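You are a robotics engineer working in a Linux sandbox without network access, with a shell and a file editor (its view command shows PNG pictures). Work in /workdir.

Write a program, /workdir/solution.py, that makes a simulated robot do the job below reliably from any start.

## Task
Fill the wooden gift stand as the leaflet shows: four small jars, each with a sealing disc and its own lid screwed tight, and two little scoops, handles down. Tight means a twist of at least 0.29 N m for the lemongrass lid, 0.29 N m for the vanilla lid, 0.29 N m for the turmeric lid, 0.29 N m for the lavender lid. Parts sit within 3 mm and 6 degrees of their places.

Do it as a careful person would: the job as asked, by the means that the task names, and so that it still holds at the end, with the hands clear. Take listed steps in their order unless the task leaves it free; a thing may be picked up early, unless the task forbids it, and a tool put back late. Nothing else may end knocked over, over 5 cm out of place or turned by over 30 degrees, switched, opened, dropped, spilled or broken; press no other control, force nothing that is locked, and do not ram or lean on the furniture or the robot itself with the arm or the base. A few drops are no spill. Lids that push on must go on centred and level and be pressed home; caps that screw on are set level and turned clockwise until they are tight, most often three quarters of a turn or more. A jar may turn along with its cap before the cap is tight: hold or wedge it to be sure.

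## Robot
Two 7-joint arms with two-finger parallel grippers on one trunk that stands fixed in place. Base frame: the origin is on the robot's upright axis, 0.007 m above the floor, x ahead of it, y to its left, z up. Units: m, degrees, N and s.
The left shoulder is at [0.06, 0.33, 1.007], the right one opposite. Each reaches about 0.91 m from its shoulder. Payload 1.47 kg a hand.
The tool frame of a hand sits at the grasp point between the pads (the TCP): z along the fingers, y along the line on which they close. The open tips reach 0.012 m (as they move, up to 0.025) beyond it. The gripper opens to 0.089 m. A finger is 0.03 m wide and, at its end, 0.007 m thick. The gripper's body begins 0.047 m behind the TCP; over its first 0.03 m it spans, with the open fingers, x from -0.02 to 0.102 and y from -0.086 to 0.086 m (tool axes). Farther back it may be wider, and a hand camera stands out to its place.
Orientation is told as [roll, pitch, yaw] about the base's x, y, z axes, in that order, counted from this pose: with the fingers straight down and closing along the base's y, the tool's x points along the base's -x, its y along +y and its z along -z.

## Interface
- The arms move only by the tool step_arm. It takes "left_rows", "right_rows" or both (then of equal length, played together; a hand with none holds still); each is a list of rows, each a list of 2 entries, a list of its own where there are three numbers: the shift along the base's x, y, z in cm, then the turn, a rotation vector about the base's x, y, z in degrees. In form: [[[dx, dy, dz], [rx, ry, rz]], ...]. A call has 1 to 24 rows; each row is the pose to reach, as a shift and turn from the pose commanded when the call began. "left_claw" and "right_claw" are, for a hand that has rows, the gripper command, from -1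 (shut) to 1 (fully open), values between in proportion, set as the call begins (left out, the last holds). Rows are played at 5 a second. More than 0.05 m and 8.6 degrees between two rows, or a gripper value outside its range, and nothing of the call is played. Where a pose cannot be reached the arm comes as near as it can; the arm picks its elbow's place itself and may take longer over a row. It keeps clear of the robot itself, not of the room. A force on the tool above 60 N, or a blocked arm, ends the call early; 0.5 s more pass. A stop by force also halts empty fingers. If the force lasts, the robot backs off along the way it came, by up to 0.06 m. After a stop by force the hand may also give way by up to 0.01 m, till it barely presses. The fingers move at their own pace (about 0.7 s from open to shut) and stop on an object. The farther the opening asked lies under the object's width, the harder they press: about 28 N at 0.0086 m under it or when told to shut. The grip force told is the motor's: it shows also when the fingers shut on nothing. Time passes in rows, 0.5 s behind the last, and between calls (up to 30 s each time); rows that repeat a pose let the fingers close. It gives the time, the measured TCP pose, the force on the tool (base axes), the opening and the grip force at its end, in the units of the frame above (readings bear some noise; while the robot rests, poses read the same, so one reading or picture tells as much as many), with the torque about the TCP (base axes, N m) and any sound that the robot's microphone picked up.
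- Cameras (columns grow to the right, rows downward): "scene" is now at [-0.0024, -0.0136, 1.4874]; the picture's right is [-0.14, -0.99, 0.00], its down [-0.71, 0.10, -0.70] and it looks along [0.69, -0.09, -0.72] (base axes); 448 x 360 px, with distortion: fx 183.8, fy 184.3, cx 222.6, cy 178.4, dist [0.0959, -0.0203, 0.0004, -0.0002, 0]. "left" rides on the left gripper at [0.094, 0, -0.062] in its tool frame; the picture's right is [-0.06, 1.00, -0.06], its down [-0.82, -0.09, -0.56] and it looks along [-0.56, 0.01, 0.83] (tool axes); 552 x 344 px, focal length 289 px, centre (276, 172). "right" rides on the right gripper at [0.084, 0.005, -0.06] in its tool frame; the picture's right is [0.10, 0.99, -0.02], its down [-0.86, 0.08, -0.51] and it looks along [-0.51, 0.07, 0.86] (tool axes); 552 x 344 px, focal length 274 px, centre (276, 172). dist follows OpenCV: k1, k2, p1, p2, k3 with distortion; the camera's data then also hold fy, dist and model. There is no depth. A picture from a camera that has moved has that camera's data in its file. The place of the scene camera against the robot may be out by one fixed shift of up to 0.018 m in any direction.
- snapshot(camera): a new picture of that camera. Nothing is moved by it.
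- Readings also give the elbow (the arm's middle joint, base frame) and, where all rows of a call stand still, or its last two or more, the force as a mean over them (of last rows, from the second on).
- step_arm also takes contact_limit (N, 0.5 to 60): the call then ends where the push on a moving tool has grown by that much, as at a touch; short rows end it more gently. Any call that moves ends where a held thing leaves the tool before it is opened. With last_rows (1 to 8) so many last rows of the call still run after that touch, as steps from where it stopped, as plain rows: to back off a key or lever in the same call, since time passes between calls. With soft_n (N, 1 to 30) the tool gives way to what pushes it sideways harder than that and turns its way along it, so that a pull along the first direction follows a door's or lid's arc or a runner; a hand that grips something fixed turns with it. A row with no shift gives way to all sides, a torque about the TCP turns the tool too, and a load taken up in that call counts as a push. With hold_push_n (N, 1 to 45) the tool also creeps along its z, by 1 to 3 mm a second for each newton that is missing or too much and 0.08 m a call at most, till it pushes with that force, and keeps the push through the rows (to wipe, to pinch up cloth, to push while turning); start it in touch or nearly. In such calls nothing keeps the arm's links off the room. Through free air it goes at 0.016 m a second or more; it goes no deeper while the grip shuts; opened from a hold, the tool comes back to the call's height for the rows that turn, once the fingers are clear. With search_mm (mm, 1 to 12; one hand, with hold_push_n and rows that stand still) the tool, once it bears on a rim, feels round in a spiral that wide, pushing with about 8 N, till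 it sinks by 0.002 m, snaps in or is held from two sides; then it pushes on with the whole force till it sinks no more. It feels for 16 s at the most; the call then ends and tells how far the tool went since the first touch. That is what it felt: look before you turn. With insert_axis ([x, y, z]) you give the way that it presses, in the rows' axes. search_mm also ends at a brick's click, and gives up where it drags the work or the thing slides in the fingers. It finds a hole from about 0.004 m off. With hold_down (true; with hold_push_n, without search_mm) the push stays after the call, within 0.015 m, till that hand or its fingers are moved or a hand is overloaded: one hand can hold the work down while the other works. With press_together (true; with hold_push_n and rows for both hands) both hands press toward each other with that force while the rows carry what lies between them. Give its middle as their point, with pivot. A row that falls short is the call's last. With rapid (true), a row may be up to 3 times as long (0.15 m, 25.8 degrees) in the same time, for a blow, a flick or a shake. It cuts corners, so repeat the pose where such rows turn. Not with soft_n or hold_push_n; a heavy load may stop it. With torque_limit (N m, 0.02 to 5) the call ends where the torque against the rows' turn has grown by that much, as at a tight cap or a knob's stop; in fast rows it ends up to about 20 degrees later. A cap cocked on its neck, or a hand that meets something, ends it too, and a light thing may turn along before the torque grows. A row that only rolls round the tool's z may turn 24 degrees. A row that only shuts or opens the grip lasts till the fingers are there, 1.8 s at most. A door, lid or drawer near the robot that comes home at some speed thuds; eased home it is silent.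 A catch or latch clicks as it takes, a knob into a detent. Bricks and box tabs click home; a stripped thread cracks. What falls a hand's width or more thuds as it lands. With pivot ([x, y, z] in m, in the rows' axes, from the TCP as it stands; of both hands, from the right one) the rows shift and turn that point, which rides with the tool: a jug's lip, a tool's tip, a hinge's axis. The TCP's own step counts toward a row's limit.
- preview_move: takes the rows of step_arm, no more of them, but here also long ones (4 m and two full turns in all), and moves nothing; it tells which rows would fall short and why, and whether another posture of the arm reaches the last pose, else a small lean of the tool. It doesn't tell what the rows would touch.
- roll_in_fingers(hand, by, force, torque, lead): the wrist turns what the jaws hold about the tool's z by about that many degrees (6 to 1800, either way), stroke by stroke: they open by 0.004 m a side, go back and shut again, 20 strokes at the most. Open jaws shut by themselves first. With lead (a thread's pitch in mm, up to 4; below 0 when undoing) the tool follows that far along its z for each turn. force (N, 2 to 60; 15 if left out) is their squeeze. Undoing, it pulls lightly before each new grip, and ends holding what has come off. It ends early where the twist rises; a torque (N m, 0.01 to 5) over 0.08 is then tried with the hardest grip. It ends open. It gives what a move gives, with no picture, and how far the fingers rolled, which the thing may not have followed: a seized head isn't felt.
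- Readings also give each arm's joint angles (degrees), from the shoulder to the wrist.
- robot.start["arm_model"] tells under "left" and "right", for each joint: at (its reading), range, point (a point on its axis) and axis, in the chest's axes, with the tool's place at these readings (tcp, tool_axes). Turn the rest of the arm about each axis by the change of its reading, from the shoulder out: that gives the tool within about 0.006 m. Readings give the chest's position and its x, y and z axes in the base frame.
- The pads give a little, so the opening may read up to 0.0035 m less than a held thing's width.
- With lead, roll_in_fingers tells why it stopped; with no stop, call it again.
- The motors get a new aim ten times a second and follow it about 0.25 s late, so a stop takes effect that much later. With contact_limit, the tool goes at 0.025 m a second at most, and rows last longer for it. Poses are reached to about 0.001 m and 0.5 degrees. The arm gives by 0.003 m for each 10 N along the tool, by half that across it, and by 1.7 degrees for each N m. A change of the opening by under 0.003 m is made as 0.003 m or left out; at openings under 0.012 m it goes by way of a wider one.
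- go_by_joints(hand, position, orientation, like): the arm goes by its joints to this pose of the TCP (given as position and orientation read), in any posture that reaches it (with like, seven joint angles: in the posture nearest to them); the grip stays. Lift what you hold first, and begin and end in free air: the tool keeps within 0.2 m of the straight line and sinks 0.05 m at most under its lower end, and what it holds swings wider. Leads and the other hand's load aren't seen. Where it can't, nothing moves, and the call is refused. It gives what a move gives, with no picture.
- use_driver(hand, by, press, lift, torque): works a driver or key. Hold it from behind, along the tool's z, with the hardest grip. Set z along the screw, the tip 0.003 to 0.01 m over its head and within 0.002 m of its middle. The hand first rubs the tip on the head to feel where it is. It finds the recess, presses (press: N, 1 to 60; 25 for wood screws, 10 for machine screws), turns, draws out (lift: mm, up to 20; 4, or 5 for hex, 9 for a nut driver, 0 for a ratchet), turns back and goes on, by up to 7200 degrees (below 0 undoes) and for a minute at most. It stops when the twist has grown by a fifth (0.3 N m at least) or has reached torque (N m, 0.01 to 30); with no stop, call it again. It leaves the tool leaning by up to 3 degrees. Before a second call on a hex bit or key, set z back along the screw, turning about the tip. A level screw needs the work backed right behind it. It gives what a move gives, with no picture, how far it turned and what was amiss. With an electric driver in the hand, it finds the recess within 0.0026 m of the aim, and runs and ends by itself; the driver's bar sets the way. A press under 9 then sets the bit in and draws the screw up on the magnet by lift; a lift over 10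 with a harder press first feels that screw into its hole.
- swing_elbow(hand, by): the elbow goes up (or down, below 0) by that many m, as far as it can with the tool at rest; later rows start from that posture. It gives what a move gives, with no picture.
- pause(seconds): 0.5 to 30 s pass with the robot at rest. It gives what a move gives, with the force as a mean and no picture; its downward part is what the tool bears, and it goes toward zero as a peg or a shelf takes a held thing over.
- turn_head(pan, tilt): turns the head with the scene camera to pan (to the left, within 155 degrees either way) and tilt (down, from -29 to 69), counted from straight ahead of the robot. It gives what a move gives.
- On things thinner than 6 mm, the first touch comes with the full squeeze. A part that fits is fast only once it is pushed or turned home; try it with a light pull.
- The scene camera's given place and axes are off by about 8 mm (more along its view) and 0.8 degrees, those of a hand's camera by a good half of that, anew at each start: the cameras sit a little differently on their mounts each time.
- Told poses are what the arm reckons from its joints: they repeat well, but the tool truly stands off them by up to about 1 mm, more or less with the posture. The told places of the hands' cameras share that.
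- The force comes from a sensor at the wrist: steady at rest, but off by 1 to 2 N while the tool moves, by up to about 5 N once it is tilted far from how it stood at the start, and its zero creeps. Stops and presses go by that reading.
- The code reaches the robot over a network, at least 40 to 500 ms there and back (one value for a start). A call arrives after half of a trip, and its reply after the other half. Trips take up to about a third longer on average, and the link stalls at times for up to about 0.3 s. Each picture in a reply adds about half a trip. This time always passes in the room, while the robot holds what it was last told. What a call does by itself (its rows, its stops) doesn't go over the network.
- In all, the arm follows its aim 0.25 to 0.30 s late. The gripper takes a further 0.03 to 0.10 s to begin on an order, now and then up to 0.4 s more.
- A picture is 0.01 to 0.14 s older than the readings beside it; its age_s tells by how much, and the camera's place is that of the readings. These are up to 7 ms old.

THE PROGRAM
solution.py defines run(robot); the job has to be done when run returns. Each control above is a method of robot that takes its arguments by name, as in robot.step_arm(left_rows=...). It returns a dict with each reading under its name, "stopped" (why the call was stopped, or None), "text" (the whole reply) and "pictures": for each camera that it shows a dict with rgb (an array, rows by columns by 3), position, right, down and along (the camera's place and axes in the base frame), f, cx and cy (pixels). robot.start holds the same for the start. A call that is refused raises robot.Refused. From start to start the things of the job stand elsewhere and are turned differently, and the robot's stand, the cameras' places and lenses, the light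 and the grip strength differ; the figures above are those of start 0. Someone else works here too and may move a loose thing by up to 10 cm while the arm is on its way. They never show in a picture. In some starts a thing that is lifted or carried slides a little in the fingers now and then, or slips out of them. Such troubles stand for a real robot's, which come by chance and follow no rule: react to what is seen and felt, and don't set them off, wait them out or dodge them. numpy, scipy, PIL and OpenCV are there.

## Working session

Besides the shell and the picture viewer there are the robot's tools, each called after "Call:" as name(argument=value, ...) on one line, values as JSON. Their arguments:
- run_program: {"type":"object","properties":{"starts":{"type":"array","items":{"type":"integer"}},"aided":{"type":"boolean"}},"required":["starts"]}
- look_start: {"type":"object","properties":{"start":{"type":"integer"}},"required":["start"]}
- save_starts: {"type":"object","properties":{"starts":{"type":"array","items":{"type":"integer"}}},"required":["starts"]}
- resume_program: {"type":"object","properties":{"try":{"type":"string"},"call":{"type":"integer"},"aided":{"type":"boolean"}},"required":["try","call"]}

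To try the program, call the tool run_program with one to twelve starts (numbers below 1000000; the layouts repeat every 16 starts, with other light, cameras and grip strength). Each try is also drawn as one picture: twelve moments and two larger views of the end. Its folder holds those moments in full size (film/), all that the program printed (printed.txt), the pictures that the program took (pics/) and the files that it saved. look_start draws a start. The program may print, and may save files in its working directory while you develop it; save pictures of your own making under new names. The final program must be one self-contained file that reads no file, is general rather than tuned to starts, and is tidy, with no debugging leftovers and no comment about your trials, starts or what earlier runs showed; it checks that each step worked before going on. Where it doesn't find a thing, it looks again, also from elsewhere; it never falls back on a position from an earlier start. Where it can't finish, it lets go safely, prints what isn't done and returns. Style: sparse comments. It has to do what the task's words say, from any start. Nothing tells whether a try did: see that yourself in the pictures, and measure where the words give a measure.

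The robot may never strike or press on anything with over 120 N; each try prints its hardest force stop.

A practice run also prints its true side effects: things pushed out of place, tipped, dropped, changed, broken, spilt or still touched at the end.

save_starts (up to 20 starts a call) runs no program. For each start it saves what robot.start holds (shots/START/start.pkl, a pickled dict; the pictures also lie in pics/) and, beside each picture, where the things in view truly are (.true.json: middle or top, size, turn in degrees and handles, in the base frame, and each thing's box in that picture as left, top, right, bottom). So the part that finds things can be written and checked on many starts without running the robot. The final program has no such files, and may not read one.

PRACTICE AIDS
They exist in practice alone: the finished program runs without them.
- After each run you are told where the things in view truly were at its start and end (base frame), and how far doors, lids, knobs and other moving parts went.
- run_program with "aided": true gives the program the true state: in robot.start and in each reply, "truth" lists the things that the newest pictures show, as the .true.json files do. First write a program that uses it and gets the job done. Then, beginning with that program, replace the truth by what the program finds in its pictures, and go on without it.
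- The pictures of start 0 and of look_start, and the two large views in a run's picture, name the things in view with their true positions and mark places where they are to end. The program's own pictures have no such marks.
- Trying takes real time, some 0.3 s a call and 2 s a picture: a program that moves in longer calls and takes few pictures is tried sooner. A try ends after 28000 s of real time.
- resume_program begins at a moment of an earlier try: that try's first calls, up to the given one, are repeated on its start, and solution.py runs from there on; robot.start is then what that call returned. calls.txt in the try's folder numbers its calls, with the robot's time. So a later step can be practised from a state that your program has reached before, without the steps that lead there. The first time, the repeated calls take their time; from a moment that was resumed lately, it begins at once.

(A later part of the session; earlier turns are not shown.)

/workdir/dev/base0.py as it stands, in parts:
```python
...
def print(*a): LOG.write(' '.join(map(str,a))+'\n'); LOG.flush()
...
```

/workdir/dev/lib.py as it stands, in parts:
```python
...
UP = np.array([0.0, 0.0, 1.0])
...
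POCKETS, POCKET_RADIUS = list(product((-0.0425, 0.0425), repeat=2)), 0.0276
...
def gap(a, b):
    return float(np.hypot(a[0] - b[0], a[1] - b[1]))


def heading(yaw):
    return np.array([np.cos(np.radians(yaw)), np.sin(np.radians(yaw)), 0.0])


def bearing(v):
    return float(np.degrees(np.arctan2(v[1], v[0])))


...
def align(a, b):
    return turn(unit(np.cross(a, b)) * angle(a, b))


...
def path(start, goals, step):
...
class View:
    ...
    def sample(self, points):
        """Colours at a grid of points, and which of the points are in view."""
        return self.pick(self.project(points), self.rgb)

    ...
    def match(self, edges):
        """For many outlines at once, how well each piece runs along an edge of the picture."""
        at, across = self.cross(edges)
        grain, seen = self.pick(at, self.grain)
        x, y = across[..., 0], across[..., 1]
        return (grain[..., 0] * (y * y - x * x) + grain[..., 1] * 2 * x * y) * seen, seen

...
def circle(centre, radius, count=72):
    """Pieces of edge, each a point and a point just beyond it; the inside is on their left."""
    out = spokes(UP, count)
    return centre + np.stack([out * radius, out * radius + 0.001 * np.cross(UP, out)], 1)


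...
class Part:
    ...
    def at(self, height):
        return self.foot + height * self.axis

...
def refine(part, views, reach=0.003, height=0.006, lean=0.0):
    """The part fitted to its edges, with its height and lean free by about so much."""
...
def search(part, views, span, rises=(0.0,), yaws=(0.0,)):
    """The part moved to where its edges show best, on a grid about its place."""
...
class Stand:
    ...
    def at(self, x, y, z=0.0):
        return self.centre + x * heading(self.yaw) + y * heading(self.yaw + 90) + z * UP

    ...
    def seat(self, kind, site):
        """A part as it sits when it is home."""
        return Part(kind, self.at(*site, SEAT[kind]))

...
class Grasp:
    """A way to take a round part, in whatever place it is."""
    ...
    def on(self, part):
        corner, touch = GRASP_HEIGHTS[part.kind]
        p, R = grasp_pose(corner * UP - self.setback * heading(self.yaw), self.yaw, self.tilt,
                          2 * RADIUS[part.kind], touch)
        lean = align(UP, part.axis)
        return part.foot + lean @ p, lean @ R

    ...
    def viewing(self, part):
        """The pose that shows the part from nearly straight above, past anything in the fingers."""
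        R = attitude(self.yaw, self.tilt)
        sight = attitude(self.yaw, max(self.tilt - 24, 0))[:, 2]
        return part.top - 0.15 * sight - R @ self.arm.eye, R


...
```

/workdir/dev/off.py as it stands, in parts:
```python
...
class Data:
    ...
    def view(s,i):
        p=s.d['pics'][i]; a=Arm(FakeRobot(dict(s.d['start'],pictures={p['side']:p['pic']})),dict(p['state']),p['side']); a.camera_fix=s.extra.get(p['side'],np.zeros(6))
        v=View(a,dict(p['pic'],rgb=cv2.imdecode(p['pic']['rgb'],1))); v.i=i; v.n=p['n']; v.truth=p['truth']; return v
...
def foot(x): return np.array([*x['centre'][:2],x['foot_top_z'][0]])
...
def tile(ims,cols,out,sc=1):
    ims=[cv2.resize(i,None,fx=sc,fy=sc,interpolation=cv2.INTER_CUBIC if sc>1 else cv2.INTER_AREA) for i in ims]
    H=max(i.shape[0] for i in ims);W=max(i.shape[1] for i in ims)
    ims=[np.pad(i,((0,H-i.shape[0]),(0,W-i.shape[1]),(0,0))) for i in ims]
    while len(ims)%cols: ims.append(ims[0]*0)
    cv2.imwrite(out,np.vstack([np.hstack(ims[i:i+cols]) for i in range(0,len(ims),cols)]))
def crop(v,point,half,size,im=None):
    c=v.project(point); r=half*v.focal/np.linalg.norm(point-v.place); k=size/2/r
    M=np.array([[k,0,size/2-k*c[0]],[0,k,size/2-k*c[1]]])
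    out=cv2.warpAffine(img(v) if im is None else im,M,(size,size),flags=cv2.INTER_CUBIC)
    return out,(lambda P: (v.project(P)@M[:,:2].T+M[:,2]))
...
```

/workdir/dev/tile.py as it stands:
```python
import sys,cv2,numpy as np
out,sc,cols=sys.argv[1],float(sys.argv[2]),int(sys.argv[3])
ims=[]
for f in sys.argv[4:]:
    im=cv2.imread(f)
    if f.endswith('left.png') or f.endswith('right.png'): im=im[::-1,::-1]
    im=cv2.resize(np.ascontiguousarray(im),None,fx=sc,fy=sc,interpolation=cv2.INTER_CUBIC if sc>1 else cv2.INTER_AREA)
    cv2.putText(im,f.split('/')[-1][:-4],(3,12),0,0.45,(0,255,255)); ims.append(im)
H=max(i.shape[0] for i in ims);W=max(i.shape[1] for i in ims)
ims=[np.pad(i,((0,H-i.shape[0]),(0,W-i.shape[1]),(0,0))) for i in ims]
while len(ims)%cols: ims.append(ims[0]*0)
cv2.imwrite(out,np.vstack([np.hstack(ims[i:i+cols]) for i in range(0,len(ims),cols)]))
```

```bash
cd /workdir && grep -E '^([1-9]|1[0-7]) ' runs/015_start4/mycalls.txt | cut -c1-250; python3 dev/tile.py tmp/a.png 0.9 3 runs/015_start4/pics/*.png
```

```text
1 399.9 l  [2, 0.506] [0.7158, 0.1455, 0.9554] [0.0, 19.9, 99.9] F[-0.1, 0.2, 1.2] T0.01 w0.0671/0.1 q[-14, 44, 40, 68, -10, 66, -62] aling disc [0.717, 0.144, 0.941] y49 t0  
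2 401.0 l  [2] [0.7159, 0.1455, 0.9554] [0.0, 19.9, 99.9] F[-0.1, 0.0, 1.3] T0.02 w0.0671/0.1 q[-14, 44, 40, 68, -10, 66, -62] aling disc [0.717, 0.144, 0.941] y49 t0  
3 404.9 l  [16] [0.7157, 0.1428, 0.9579] [0.0, 19.8, -160.2] F[0.0, 0.6, 1.4] T-0.03 w0.0671/0.1 q[13, 31, 8, 81, -21, 54, 50] aling disc [0.717, 0.144, 0.941] y49 t0  
4 406.4 l  [2, -1.0] [0.7154, 0.1429, 0.9579] [0.0, 19.8, -160.2] F[-0.1, 0.1, 1.3] T-0.01 w0.0563/28.3 q[13, 31, 8, 81, -21, 54, 50] aling disc [0.717, 0.144, 0.941] y49 t0  
5 409.5 l  [10, 12] [0.7166, 0.1431, 0.9579] [0.1, 20.0, -176.0] F[-2.4, 1.4, 9.4] T0.02 w0.0563/27.7 q[8, 30, 13, 85, -18, 48, 32] aling disc [0.718, 0.144, 0.941] y48 t0  
6 412.7 l  [20, 12] [0.7172, 0.143, 0.9573] [0.2, 21.1, 168.3] F[-1.9, 1.6, 18.6] T0.02 w0.0563/27.8 q[1, 29, 18, 88, -15, 44, 13] aling disc [0.719, 0.144, 0.941] y47 t0  
7 415.8 l  [30, 12] [0.719, 0.1425, 0.9528] [-0.5, 21.7, 151.8] F[-2.0, 1.9, 27.9] T0.03 w0.0563/27.4 q[-5, 30, 25, 88, -11, 42, -7] aling disc [0.72, 0.143, 0.941] y47 t0  
8 418.9 l  [40, 12] [0.722, 0.1407, 0.9344] [-2.0, 21.7, 136.1] F[-1.6, -0.1, 38.8] T0.21 w0.0576/27.7 q[-10, 34, 30, 87, -11, 43, -24] ngrass jar [0.722, 0.142, 0.921] y-93 t0  
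9 420.2 l  [2, 0.506] [0.7216, 0.1412, 0.9272] [-1.2, 21.5, 135.6] F[2.9, 0.2, 31.2] T-0.04 w0.0736/15.6 q[-10, 35, 30, 87, -10, 43, -25] ngrass jar [0.719, 0.142, 0.921] y-94 t0  
10 421.9 l  [2] [0.7148, 0.1423, 0.933] [-0.7, 19.8, 136.0] F[-1.7, -0.1, 5.1] T-0.01 w0.0641/2.3 q[-10, 34, 30, 87, -10, 46, -25] ngrass jar [0.711, 0.142, 0.922] y-94 t1 row 2 (left hand): the held thing left the tool; the commanded pose is now the
11 423.6 l  [5] [0.7163, 0.1475, 0.9892] [0.4, 34.7, 119.2] F[-0.2, 0.1, 1.2] T0.01 w0.0671/0.0 q[-27, 34, 46, 89, 4, 43, -54] ngrass lid [0.711, 0.142, 0.942] y-46 t0  
12 snap left #0
13 424.9 l  [2] [0.7163, 0.1467, 0.9895] [0.4, 34.7, 119.2] F[0.0, 0.1, 1.4] T-0.01 w0.0671/0.0 q[-27, 34, 46, 89, 4, 44, -54] ngrass lid [0.711, 0.142, 0.942] y-46 t0  
14 426.7 l  [4, 7] [0.7159, 0.1466, 0.9732] [0.1, 34.9, 119.0] F[0.3, 0.5, 2.3] T-0.01 w0.0671/0.1 q[-27, 35, 46, 91, 4, 41, -55] ngrass lid [0.711, 0.142, 0.942] y-46 t0 row 6 (left hand): the force on the tool changed by as much as was asked; the c
15 428.6 l  [2, -1.0] [0.7165, 0.1462, 0.9775] [-0.4, 35.4, 118.9] F[0.5, 0.2, 6.0] T0.0 w0.0/21.9 q[-27, 34, 46, 91, 4, 40, -55] ngrass lid [0.71, 0.136, 0.942] y-47 t0  
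16 429.7 l  [10] [0.715, 0.1464, 0.9987] [-0.2, 35.1, 119.0] F[-0.2, 0.5, 1.0] T-0.01 w0.0/23.0 q[-27, 33, 47, 89, 5, 43, -54] ngrass lid [0.71, 0.136, 0.942] y-46 t0 row 3 (left hand): the held thing left the tool; the commanded pose is now the  
17 snap left #1
```

View /workdir/tmp/a.png

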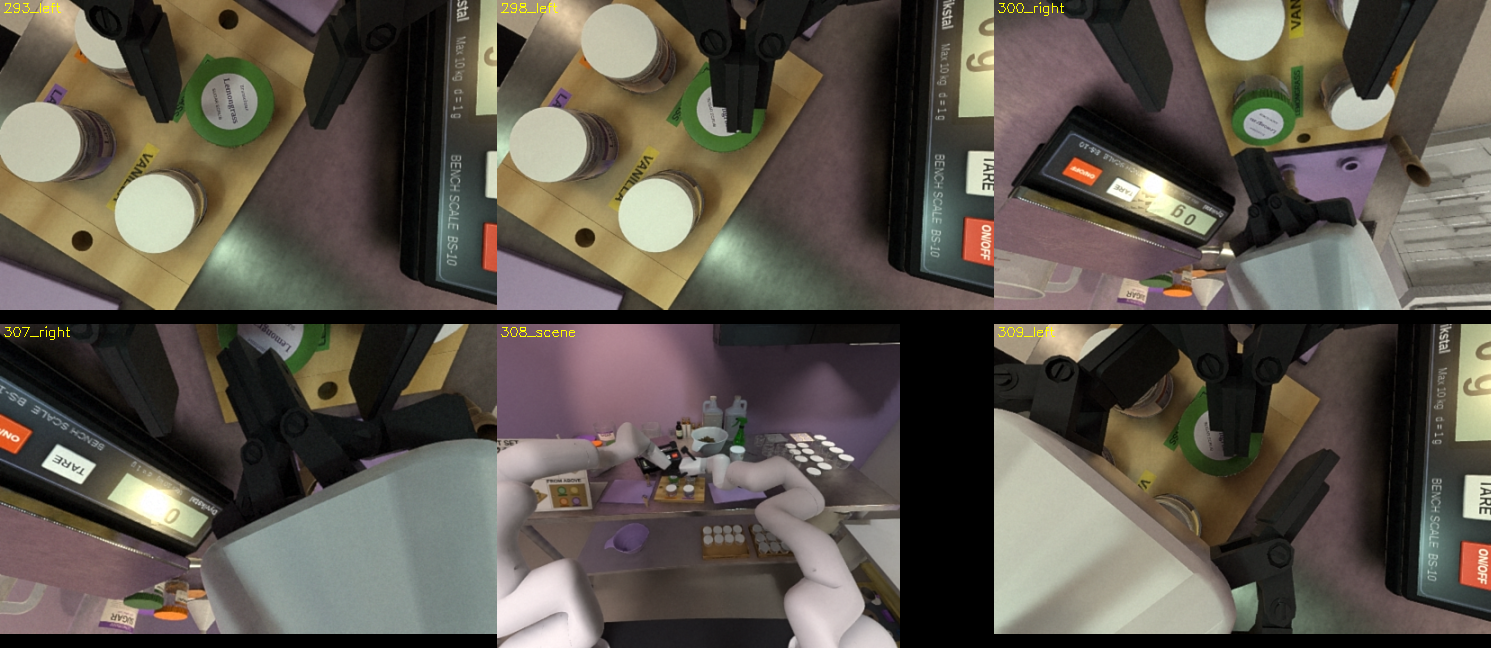

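```bash
cd /workdir && cat > tmp/v1.py <<'E'
import sys; sys.path.insert(0,'dev')
from off import *
items=[]
for s in (0,4,6,10):
    D=Data(f'runs/014_start{s}')
    for i,p in enumerate(D.d['pics']):
        w=p['state'][p['side']+'_grip_width']
        if 0.05<w<0.0545 and p['n']<130:
            v=D.view(i); x=min([t for t in v.truth if t['name'].startswith('small')],key=lambda t:np.linalg.norm(t['centre']-v.tool[0]))
            if x['tilt']<2: items.append((v,foot(x)))
print(len(items))
zs=np.arange(0.030,0.0481,0.0005); rs=np.arange(0.019,0.0285,0.00025)
M=np.zeros((len(zs),len(rs)))
for v,f in items:
    f=f-v.tool[1][:,1]*((f-v.tool[0])@v.tool[1][:,1])
    for a,z in enumerate(zs):
        m,s=v.match(np.array([circle(f+z*UP,r) for r in rs])); M[a]+=m.sum(1)/s.sum(1)/len(items)
mx=maximum_filter(M,5)
for a,b in zip(*np.nonzero((M==mx)&(M>0.25))): print(zs[a],rs[b],M[a,b])
ims=[crop(v,f+0.04*UP,0.036,400)[0] for v,f in items[::3]][:7]
ims.append(cv2.resize(cv2.applyColorMap(np.clip(M[::-1]*400,0,255).astype(np.uint8),2),(400,400),interpolation=0))
tile(ims,4,'tmp/a.png')
D=Data('runs/014_start4'); a=D.view(75).arm
print(Grasp(a,-80,20).viewing(Part('lid',np.array([.717,.1445,.935])))[0])
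E
python3 tmp/v1.py; grep -E '^24[2-4]' runs/014_start4/calls.txt | cut -c1-400
```

```text
18
0.032 0.027000000000000007 0.6396165816501591
0.033 0.023250000000000003 0.6989753592326878
0.035 0.027250000000000007 0.5208494222961403
0.038000000000000006 0.028250000000000008 0.514059166931277
0.04100000000000001 0.025750000000000006 0.6581619430846902
0.04450000000000001 0.022750000000000003 0.6363452083487144
0.04450000000000001 0.025750000000000006 0.6139183165172796
0.046500000000000014 0.023000000000000003 0.6437088852291403
0.047000000000000014 0.019 0.2618676548960367
0.048000000000000015 0.028250000000000008 0.3173433990490184
[0.7037 0.2056 1.0054]
242 401.8 s step_arm
243 402.0 s snapshot
244 403.3 s step_arm
```

View /workdir/tmp/a.png

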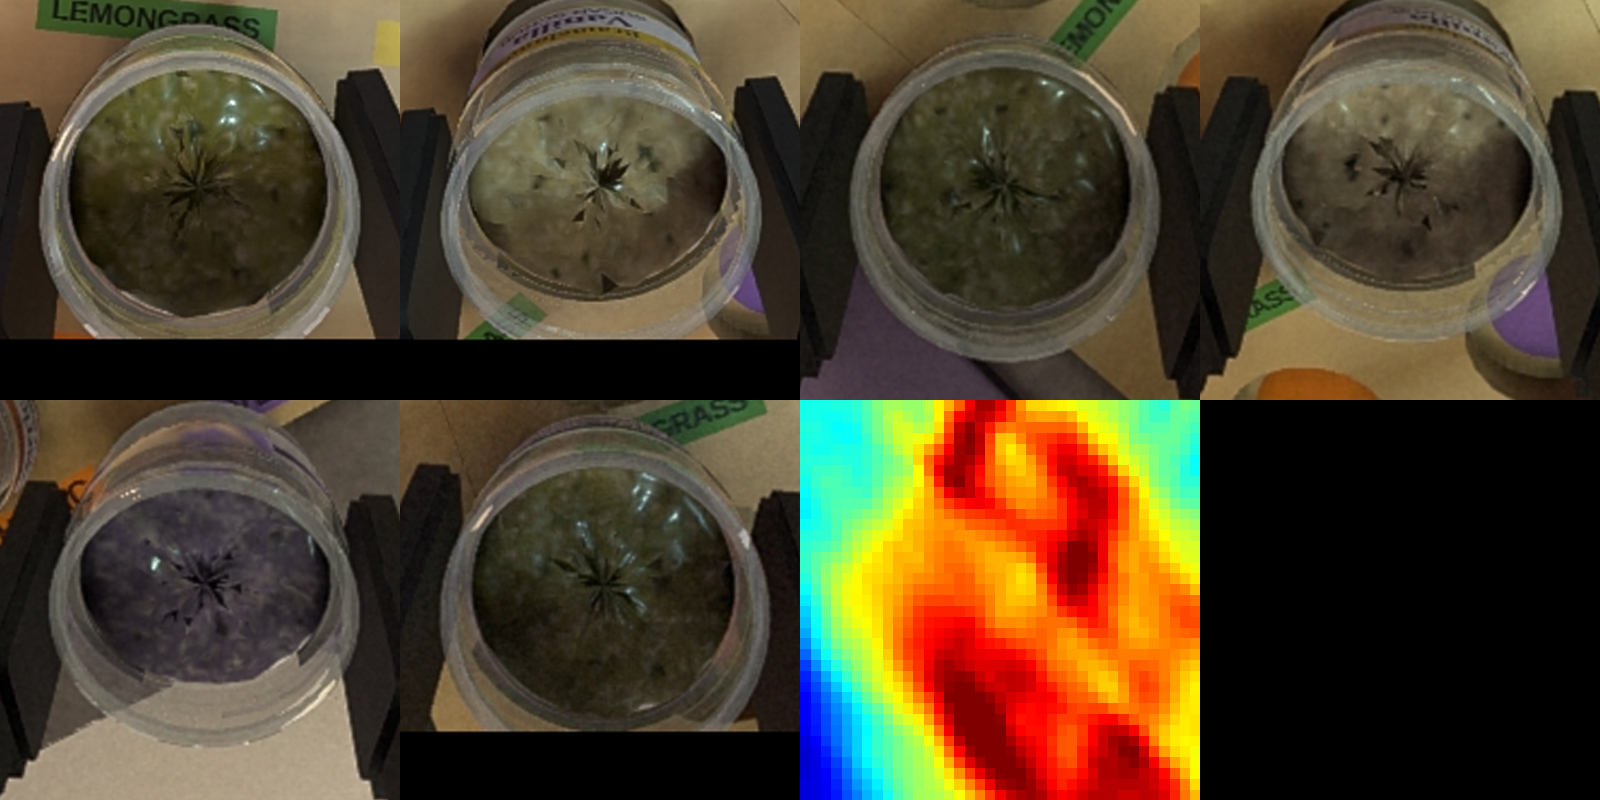

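```bash
cd /workdir && grep -E '^(21[4-7]|22[0-9]|23[0-2]) ' runs/014_start4/mycalls.txt | cut -c1-175; cat > tmp/t3.py <<'E'
import sys; sys.path.insert(0,'dev')
from off import *
D=Data('runs/014_start4'); a=D.view(75).arm; S=D.stand
site = min(POCKETS, key=lambda s: gap(S.at(*s), [0.717, 0.145]))
for y in (-80,20): print(Grasp(a,y,20).on(S.seat('lid',site))[0])
print(S.centre)
E
python3 tmp/t3.py
```

```text
214 340.5 l  [2] [0.6792, -0.0811, 0.9565] [-0.2, 20.0, 119.9] F[-0.4, 0.2, 1.3] T0.02 w0.0668/0.1 q[10, 52, 42, 58, -26, 61, -18] ngrass lid [0.681, -0.081, 0.906] y3 t0  
215 342.5 l  [4, 7] [0.6788, -0.0809, 0.9269] [-0.2, 20.0, 119.9] F[-0.2, 0.3, 1.4] T0.0 w0.0668/0.1 q[9, 52, 41, 62, -26, 56, -17] ngrass lid [0.681, -0.081, 0.906] y3 t0  
216 344.3 l  [2, -1.0] [0.6793, -0.0809, 0.9272] [-0.2, 20.0, 119.9] F[-0.1, 0.4, 1.2] T-0.01 w0.0569/28.0 q[9, 52, 41, 62, -26, 57, -17] ngrass lid [0.681, -0.082, 0.907] y2 
217 346.2 l  [6] [0.6791, -0.081, 0.9477] [-0.2, 20.0, 119.9] F[0.1, 0.5, 0.6] T-0.02 w0.0569/28.2 q[9, 52, 41, 60, -26, 59, -18] ngrass lid [0.681, -0.082, 0.927] y2 t0  
220 352.4 l  [4] [0.7146, 0.1437, 0.9803] [-0.2, 20.1, -169.9] F[-0.3, 0.5, 1.1] T-0.02 w0.0569/27.3 q[0, 31, 24, 81, -27, 55, 43] ngrass lid [0.717, 0.145, 0.96] y73 t0  
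221 snap left #74
222 353.8 l  [2] [0.7145, 0.1438, 0.9732] [-0.1, 20.1, -169.9] F[-0.3, 0.5, 1.3] T-0.03 w0.0569/27.3 q[0, 31, 24, 82, -28, 54, 43] ngrass lid [0.717, 0.145, 0.953] y73 t0  
223 355.7 l  [3, 6] [0.7146, 0.1436, 0.9669] [-0.1, 20.1, -169.9] F[-0.4, 0.6, 1.9] T-0.02 w0.0569/27.8 q[1, 31, 24, 83, -28, 53, 43] ngrass lid [0.717, 0.145, 0.946] y73 t0 r
224 359.0 l  [10, 13] [0.7166, 0.1447, 0.9662] [-0.5, 20.3, 100.2] F[0.2, -0.2, 9.5] T0.02 w0.0569/27.9 q[-19, 47, 49, 67, -17, 68, -58] ngrass lid [0.718, 0.144, 0.946] y-17 
225 360.8 l  [2, 0.506] [0.7166, 0.145, 0.9662] [-0.3, 20.4, 100.2] F[0.3, 0.3, 1.1] T-0.01 w0.0668/0.0 q[-19, 47, 49, 67, -17, 68, -58] ngrass lid [0.717, 0.144, 0.946] y-17 
226 364.3 l  [14] [0.7144, 0.145, 0.9592] [0.3, 20.0, -169.7] F[-0.4, 0.6, 1.2] T-0.01 w0.0668/0.0 q[3, 30, 20, 84, -25, 51, 42] aling disc [0.718, 0.144, 0.941] y146 t0  
227 365.8 l  [2, -1.0] [0.7141, 0.1442, 0.959] [0.3, 20.1, -169.9] F[-0.2, 0.6, 0.9] T-0.04 w0.056/27.9 q[3, 30, 20, 84, -25, 51, 42] aling disc [0.717, 0.146, 0.941] y148 t0 
228 369.0 l  [10, 13] [0.7175, 0.1458, 0.9582] [0.0, 20.0, 100.2] F[-2.5, 1.3, 10.4] T0.04 w0.056/27.7 q[-17, 47, 46, 67, -15, 68, -60] aling disc [0.719, 0.144, 0.941] y121 t
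229 370.7 l  [2, 0.506] [0.7173, 0.1457, 0.9583] [0.0, 20.0, 100.1] F[-0.7, -0.1, 1.6] T0.04 w0.0671/0.0 q[-17, 47, 46, 67, -15, 67, -60] aling disc [0.718, 0.144, 0.941] y121
230 374.2 l  [14] [0.714, 0.1443, 0.9566] [0.0, 19.6, -170.2] F[-0.3, 0.6, 1.2] T-0.02 w0.0671/0.1 q[5, 30, 17, 84, -23, 51, 41] aling disc [0.718, 0.144, 0.941] y121 t0  
231 376.0 l  [2, -1.0] [0.7134, 0.1439, 0.9573] [0.3, 20.0, -170.3] F[-0.5, -0.3, 2.8] T-0.02 w0.0569/28.3 q[5, 30, 17, 85, -23, 50, 41] aling disc [0.717, 0.145, 0.941] y123 
232 379.3 l  [10, 13] [0.7163, 0.1463, 0.9563] [-0.1, 19.9, 99.9] F[0.5, 1.0, 9.1] T0.02 w0.0569/27.6 q[-16, 46, 44, 68, -12, 67, -61] aling disc [0.718, 0.144, 0.941] y96 t0 
[0.7167 0.1453 0.9623]
[0.7155 0.1432 0.9623]
[0.676  0.0998 0.91  ]
```

```bash
cd /workdir && cat > tmp/t4.py <<'E'
import sys; sys.path.insert(0,'dev')
from off import *
G=0.0003
def filling(view,jar,half):
    steps=G*np.arange(-round(half/G),round(half/G)+1)
    grid=steps[:,None,None]*heading(jar.yaw)+steps[:,None]*heading(jar.yaw+90)
    col,seen=view.sample(jar.at(0.035)+grid@align(UP,jar.axis).T)
    g=np.log(col.sum(-1)+20)
    return np.tanh((cv2.GaussianBlur(g,(0,0),1.3)-cv2.GaussianBlur(g,(0,0),5))/0.1)*seen
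def like(view,jar,pat,play):
    s=cv2.matchTemplate(filling(view,jar,0.013+play),pat,cv2.TM_CCOEFF_NORMED)
    i,j=np.array(np.unravel_index(s.argmax(),s.shape))-len(s)//2
    return s.max(),G*(i*heading(jar.yaw)+j*heading(jar.yaw+90))
for s in (0,4,6,10):
    D=Data(f'runs/014_start{s}'); P=D.d['pics']; W=[p['state'][p['side']+'_grip_width'] for p in P]
    for i in range(2,len(P)):
        if 0.05<W[i]<0.0545 and W[i-1]>0.06 and P[i]['n']<130:
            a,b=D.view(i-2),D.view(i-1)
            tj=lambda v:foot(min([t for t in v.truth if t['name'].startswith('small')],key=lambda t:np.linalg.norm(t['centre']-v.tool[0])))
            f=tj(b); out=[]
            for dz in (-.008,0,.008):
                g=refine(search(Part('jar',f+dz*UP),[a,b],0.004),[a,b],0.0015,height=0)
                out.append(f'{g.support:.2f}/{like(a,g,filling(b,g,0.013),0.0012)[0]:.2f}')
                if dz==0: jar=g
            pat=filling(b,jar,0.013); txt=''
            for k in (i,i+1):
                if k>=len(P): break
                v=D.view(k); j=Part('jar',tj(v),yaw=bearing(v.tool[1][:,1])-bearing(b.tool[1][:,1]))
                r=[(*like(v,replace(j,foot=j.foot+d*UP),pat,0.006),d) for d in np.arange(-.02,.0201,.001)]
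                m=max(r,key=lambda x:x[0]); txt+=f' | {m[0]:.2f} (0:{r[20][0]:.2f} -3:{r[17][0]:.2f} -20:{r[0][0]:.2f}) {np.round(1000*(m[1]+m[2]*UP),1)}'
            print(s,*out,txt)
E
python3 tmp/t4.py; grep -E '^(13[6-9]|14[0-8]) ' runs/014_start4/mycalls.txt | cut -c1-190
```

```text
0 0.52/0.08 0.69/0.76 0.40/0.04  | 0.74 (0:0.74 -3:0.71 -20:0.25) [0.6 0.7 0. ] | 0.75 (0:0.73 -3:0.72 -20:0.26) [-0.1  0.8 -1. ]
0 0.51/0.47 0.62/0.80 0.50/0.02  | 0.85 (0:0.85 -3:0.81 -20:0.12) [-0.6  0.2  0. ] | 0.82 (0:0.82 -3:0.78 -20:0.10) [-0.4 -0.2  1. ]
0 0.46/0.43 0.71/0.85 0.50/0.03  | 0.86 (0:0.86 -3:0.83 -20:0.17) [ 0.  -0.3  0. ] | 0.84 (0:0.84 -3:0.79 -20:0.19) [-0.3  0.9 -1. ]
4 0.55/0.28 0.67/0.79 0.55/0.08  | 0.58 (0:0.57 -3:0.56 -20:0.22) [ 0.3 -1.  -1. ] | 0.53 (0:0.53 -3:0.53 -20:0.23) [-0.1 -1.5 -1. ]
4 0.57/0.42 0.68/0.78 0.57/0.12  | 0.74 (0:0.74 -3:0.70 -20:0.14) [-0.1 -1.5  0. ] | 0.77 (0:0.76 -3:0.74 -20:0.15) [ 0.5 -1.2 -1. ]
4 0.61/0.28 0.57/0.80 0.48/0.04  | 0.71 (0:0.71 -3:0.68 -20:0.22) [-0.2 -0.2  0. ] | 0.69 (0:0.67 -3:0.68 -20:0.22) [-0.8  0.1 -1. ]
4 0.55/0.21 0.69/0.75 0.55/-0.01  | 0.76 (0:0.75 -3:0.75 -20:0.13) [-0.3 -0.5 -1. ] | 0.77 (0:0.77 -3:0.76 -20:0.15) [-0.6 -1.  -1. ]
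6 0.61/0.76 0.71/0.86 0.46/0.04  | 0.67 (0:0.67 -3:0.65 -20:0.18) [1.2 0.6 0. ] | 0.64 (0:0.58 -3:0.50 -20:0.17) [ 1.8 -0.9  5. ]
10 0.56/0.59 0.66/0.80 0.47/0.04  | 0.73 (0:0.73 -3:0.71 -20:0.28) [-0.4 -0.6 -1. ] | 0.73 (0:0.73 -3:0.68 -20:0.27) [-0.3 -0.1  0. ]
10 0.57/0.17 0.69/0.78 0.53/-0.07  | 0.52 (0:0.52 -3:0.50 -20:0.24) [ 0.1 -0.3  0. ]
136 snap right #48
137 232.7 r  [2] [0.6052, -0.0969, 0.9545] [-0.1, 35.0, -120.2] F[0.1, 0.0, 0.0] T0.01 w0.0599/0.1 q[-14, 12, 34, 118, 34, 30, -68] aling disc [0.607, -0.094, 0.905] y-170 t0  
138 234.8 r  [4, 7] [0.6055, -0.0976, 0.9287] [-0.1, 35.0, -120.2] F[-0.2, 0.0, 0.0] T0.0 w0.0599/0.1 q[-14, 14, 34, 119, 35, 26, -70] aling disc [0.607, -0.094, 0.905] y-170 t0  
139 236.2 r  [2, 0.101] [0.6053, -0.0969, 0.9295] [0.3, 34.7, -119.9] F[0.2, -0.3, 0.7] T0.03 w0.0497/1.2 q[-13, 14, 34, 119, 34, 26, -70] aling disc [0.606, -0.096, 0.905] y-165 t0 row 2 (r
140 238.1 r  [6] [0.6053, -0.0971, 0.9497] [0.3, 34.7, -119.9] F[-0.1, -0.5, 0.1] T0.02 w0.0491/0.4 q[-14, 12, 34, 118, 33, 29, -68] aling disc [0.606, -0.096, 0.924] y-165 t1  
141 241.9 r  [15] [0.6661, 0.1064, 0.9936] [-0.1, 34.9, -140.0] F[0.3, -0.3, 0.0] T0.04 w0.0491/1.2 q[25, 33, 13, 83, -7, 30, -1] aling disc [0.667, 0.108, 0.968] y175 t1  
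142 snap right #49
143 243.7 r  [4] [0.7161, 0.1432, 0.9879] [0.6, 34.8, -139.9] F[0.2, -0.1, -0.1] T0.02 w0.0491/0.8 q[29, 49, 11, 56, -9, 41, -1] aling disc [0.717, 0.144, 0.963] y175 t1  
144 snap right #50
145 245.1 r  [2] [0.7151, 0.1432, 0.9797] [0.6, 34.8, -139.9] F[0.1, -0.1, 0.0] T0.02 w0.0491/0.4 q[29, 49, 11, 58, -9, 39, -1] aling disc [0.716, 0.144, 0.954] y175 t1  
146 247.6 r  [3, 7] [0.7156, 0.143, 0.9699] [0.2, 34.6, -139.7] F[0.2, -0.6, 0.7] T0.03 w0.0497/2.3 q[29, 50, 12, 58, -8, 38, -2] aling disc [0.717, 0.145, 0.941] y175 t0 row 7 (right hand):
147 248.9 r  [2, 0.348] [0.7156, 0.1431, 0.9699] [0.2, 34.6, -139.7] F[0.0, -0.2, 0.0] T0.01 w0.0596/0.1 q[29, 50, 12, 58, -8, 38, -2] aling disc [0.717, 0.145, 0.941] y175 t0  
148 250.6 r  [5] [0.716, 0.1433, 0.9954] [0.2, 34.6, -139.7] F[0.2, -0.3, -0.1] T0.03 w0.0596/0.0 q[29, 50, 12, 54, -8, 42, -2] aling disc [0.717, 0.145, 0.941] y175 t0  
```

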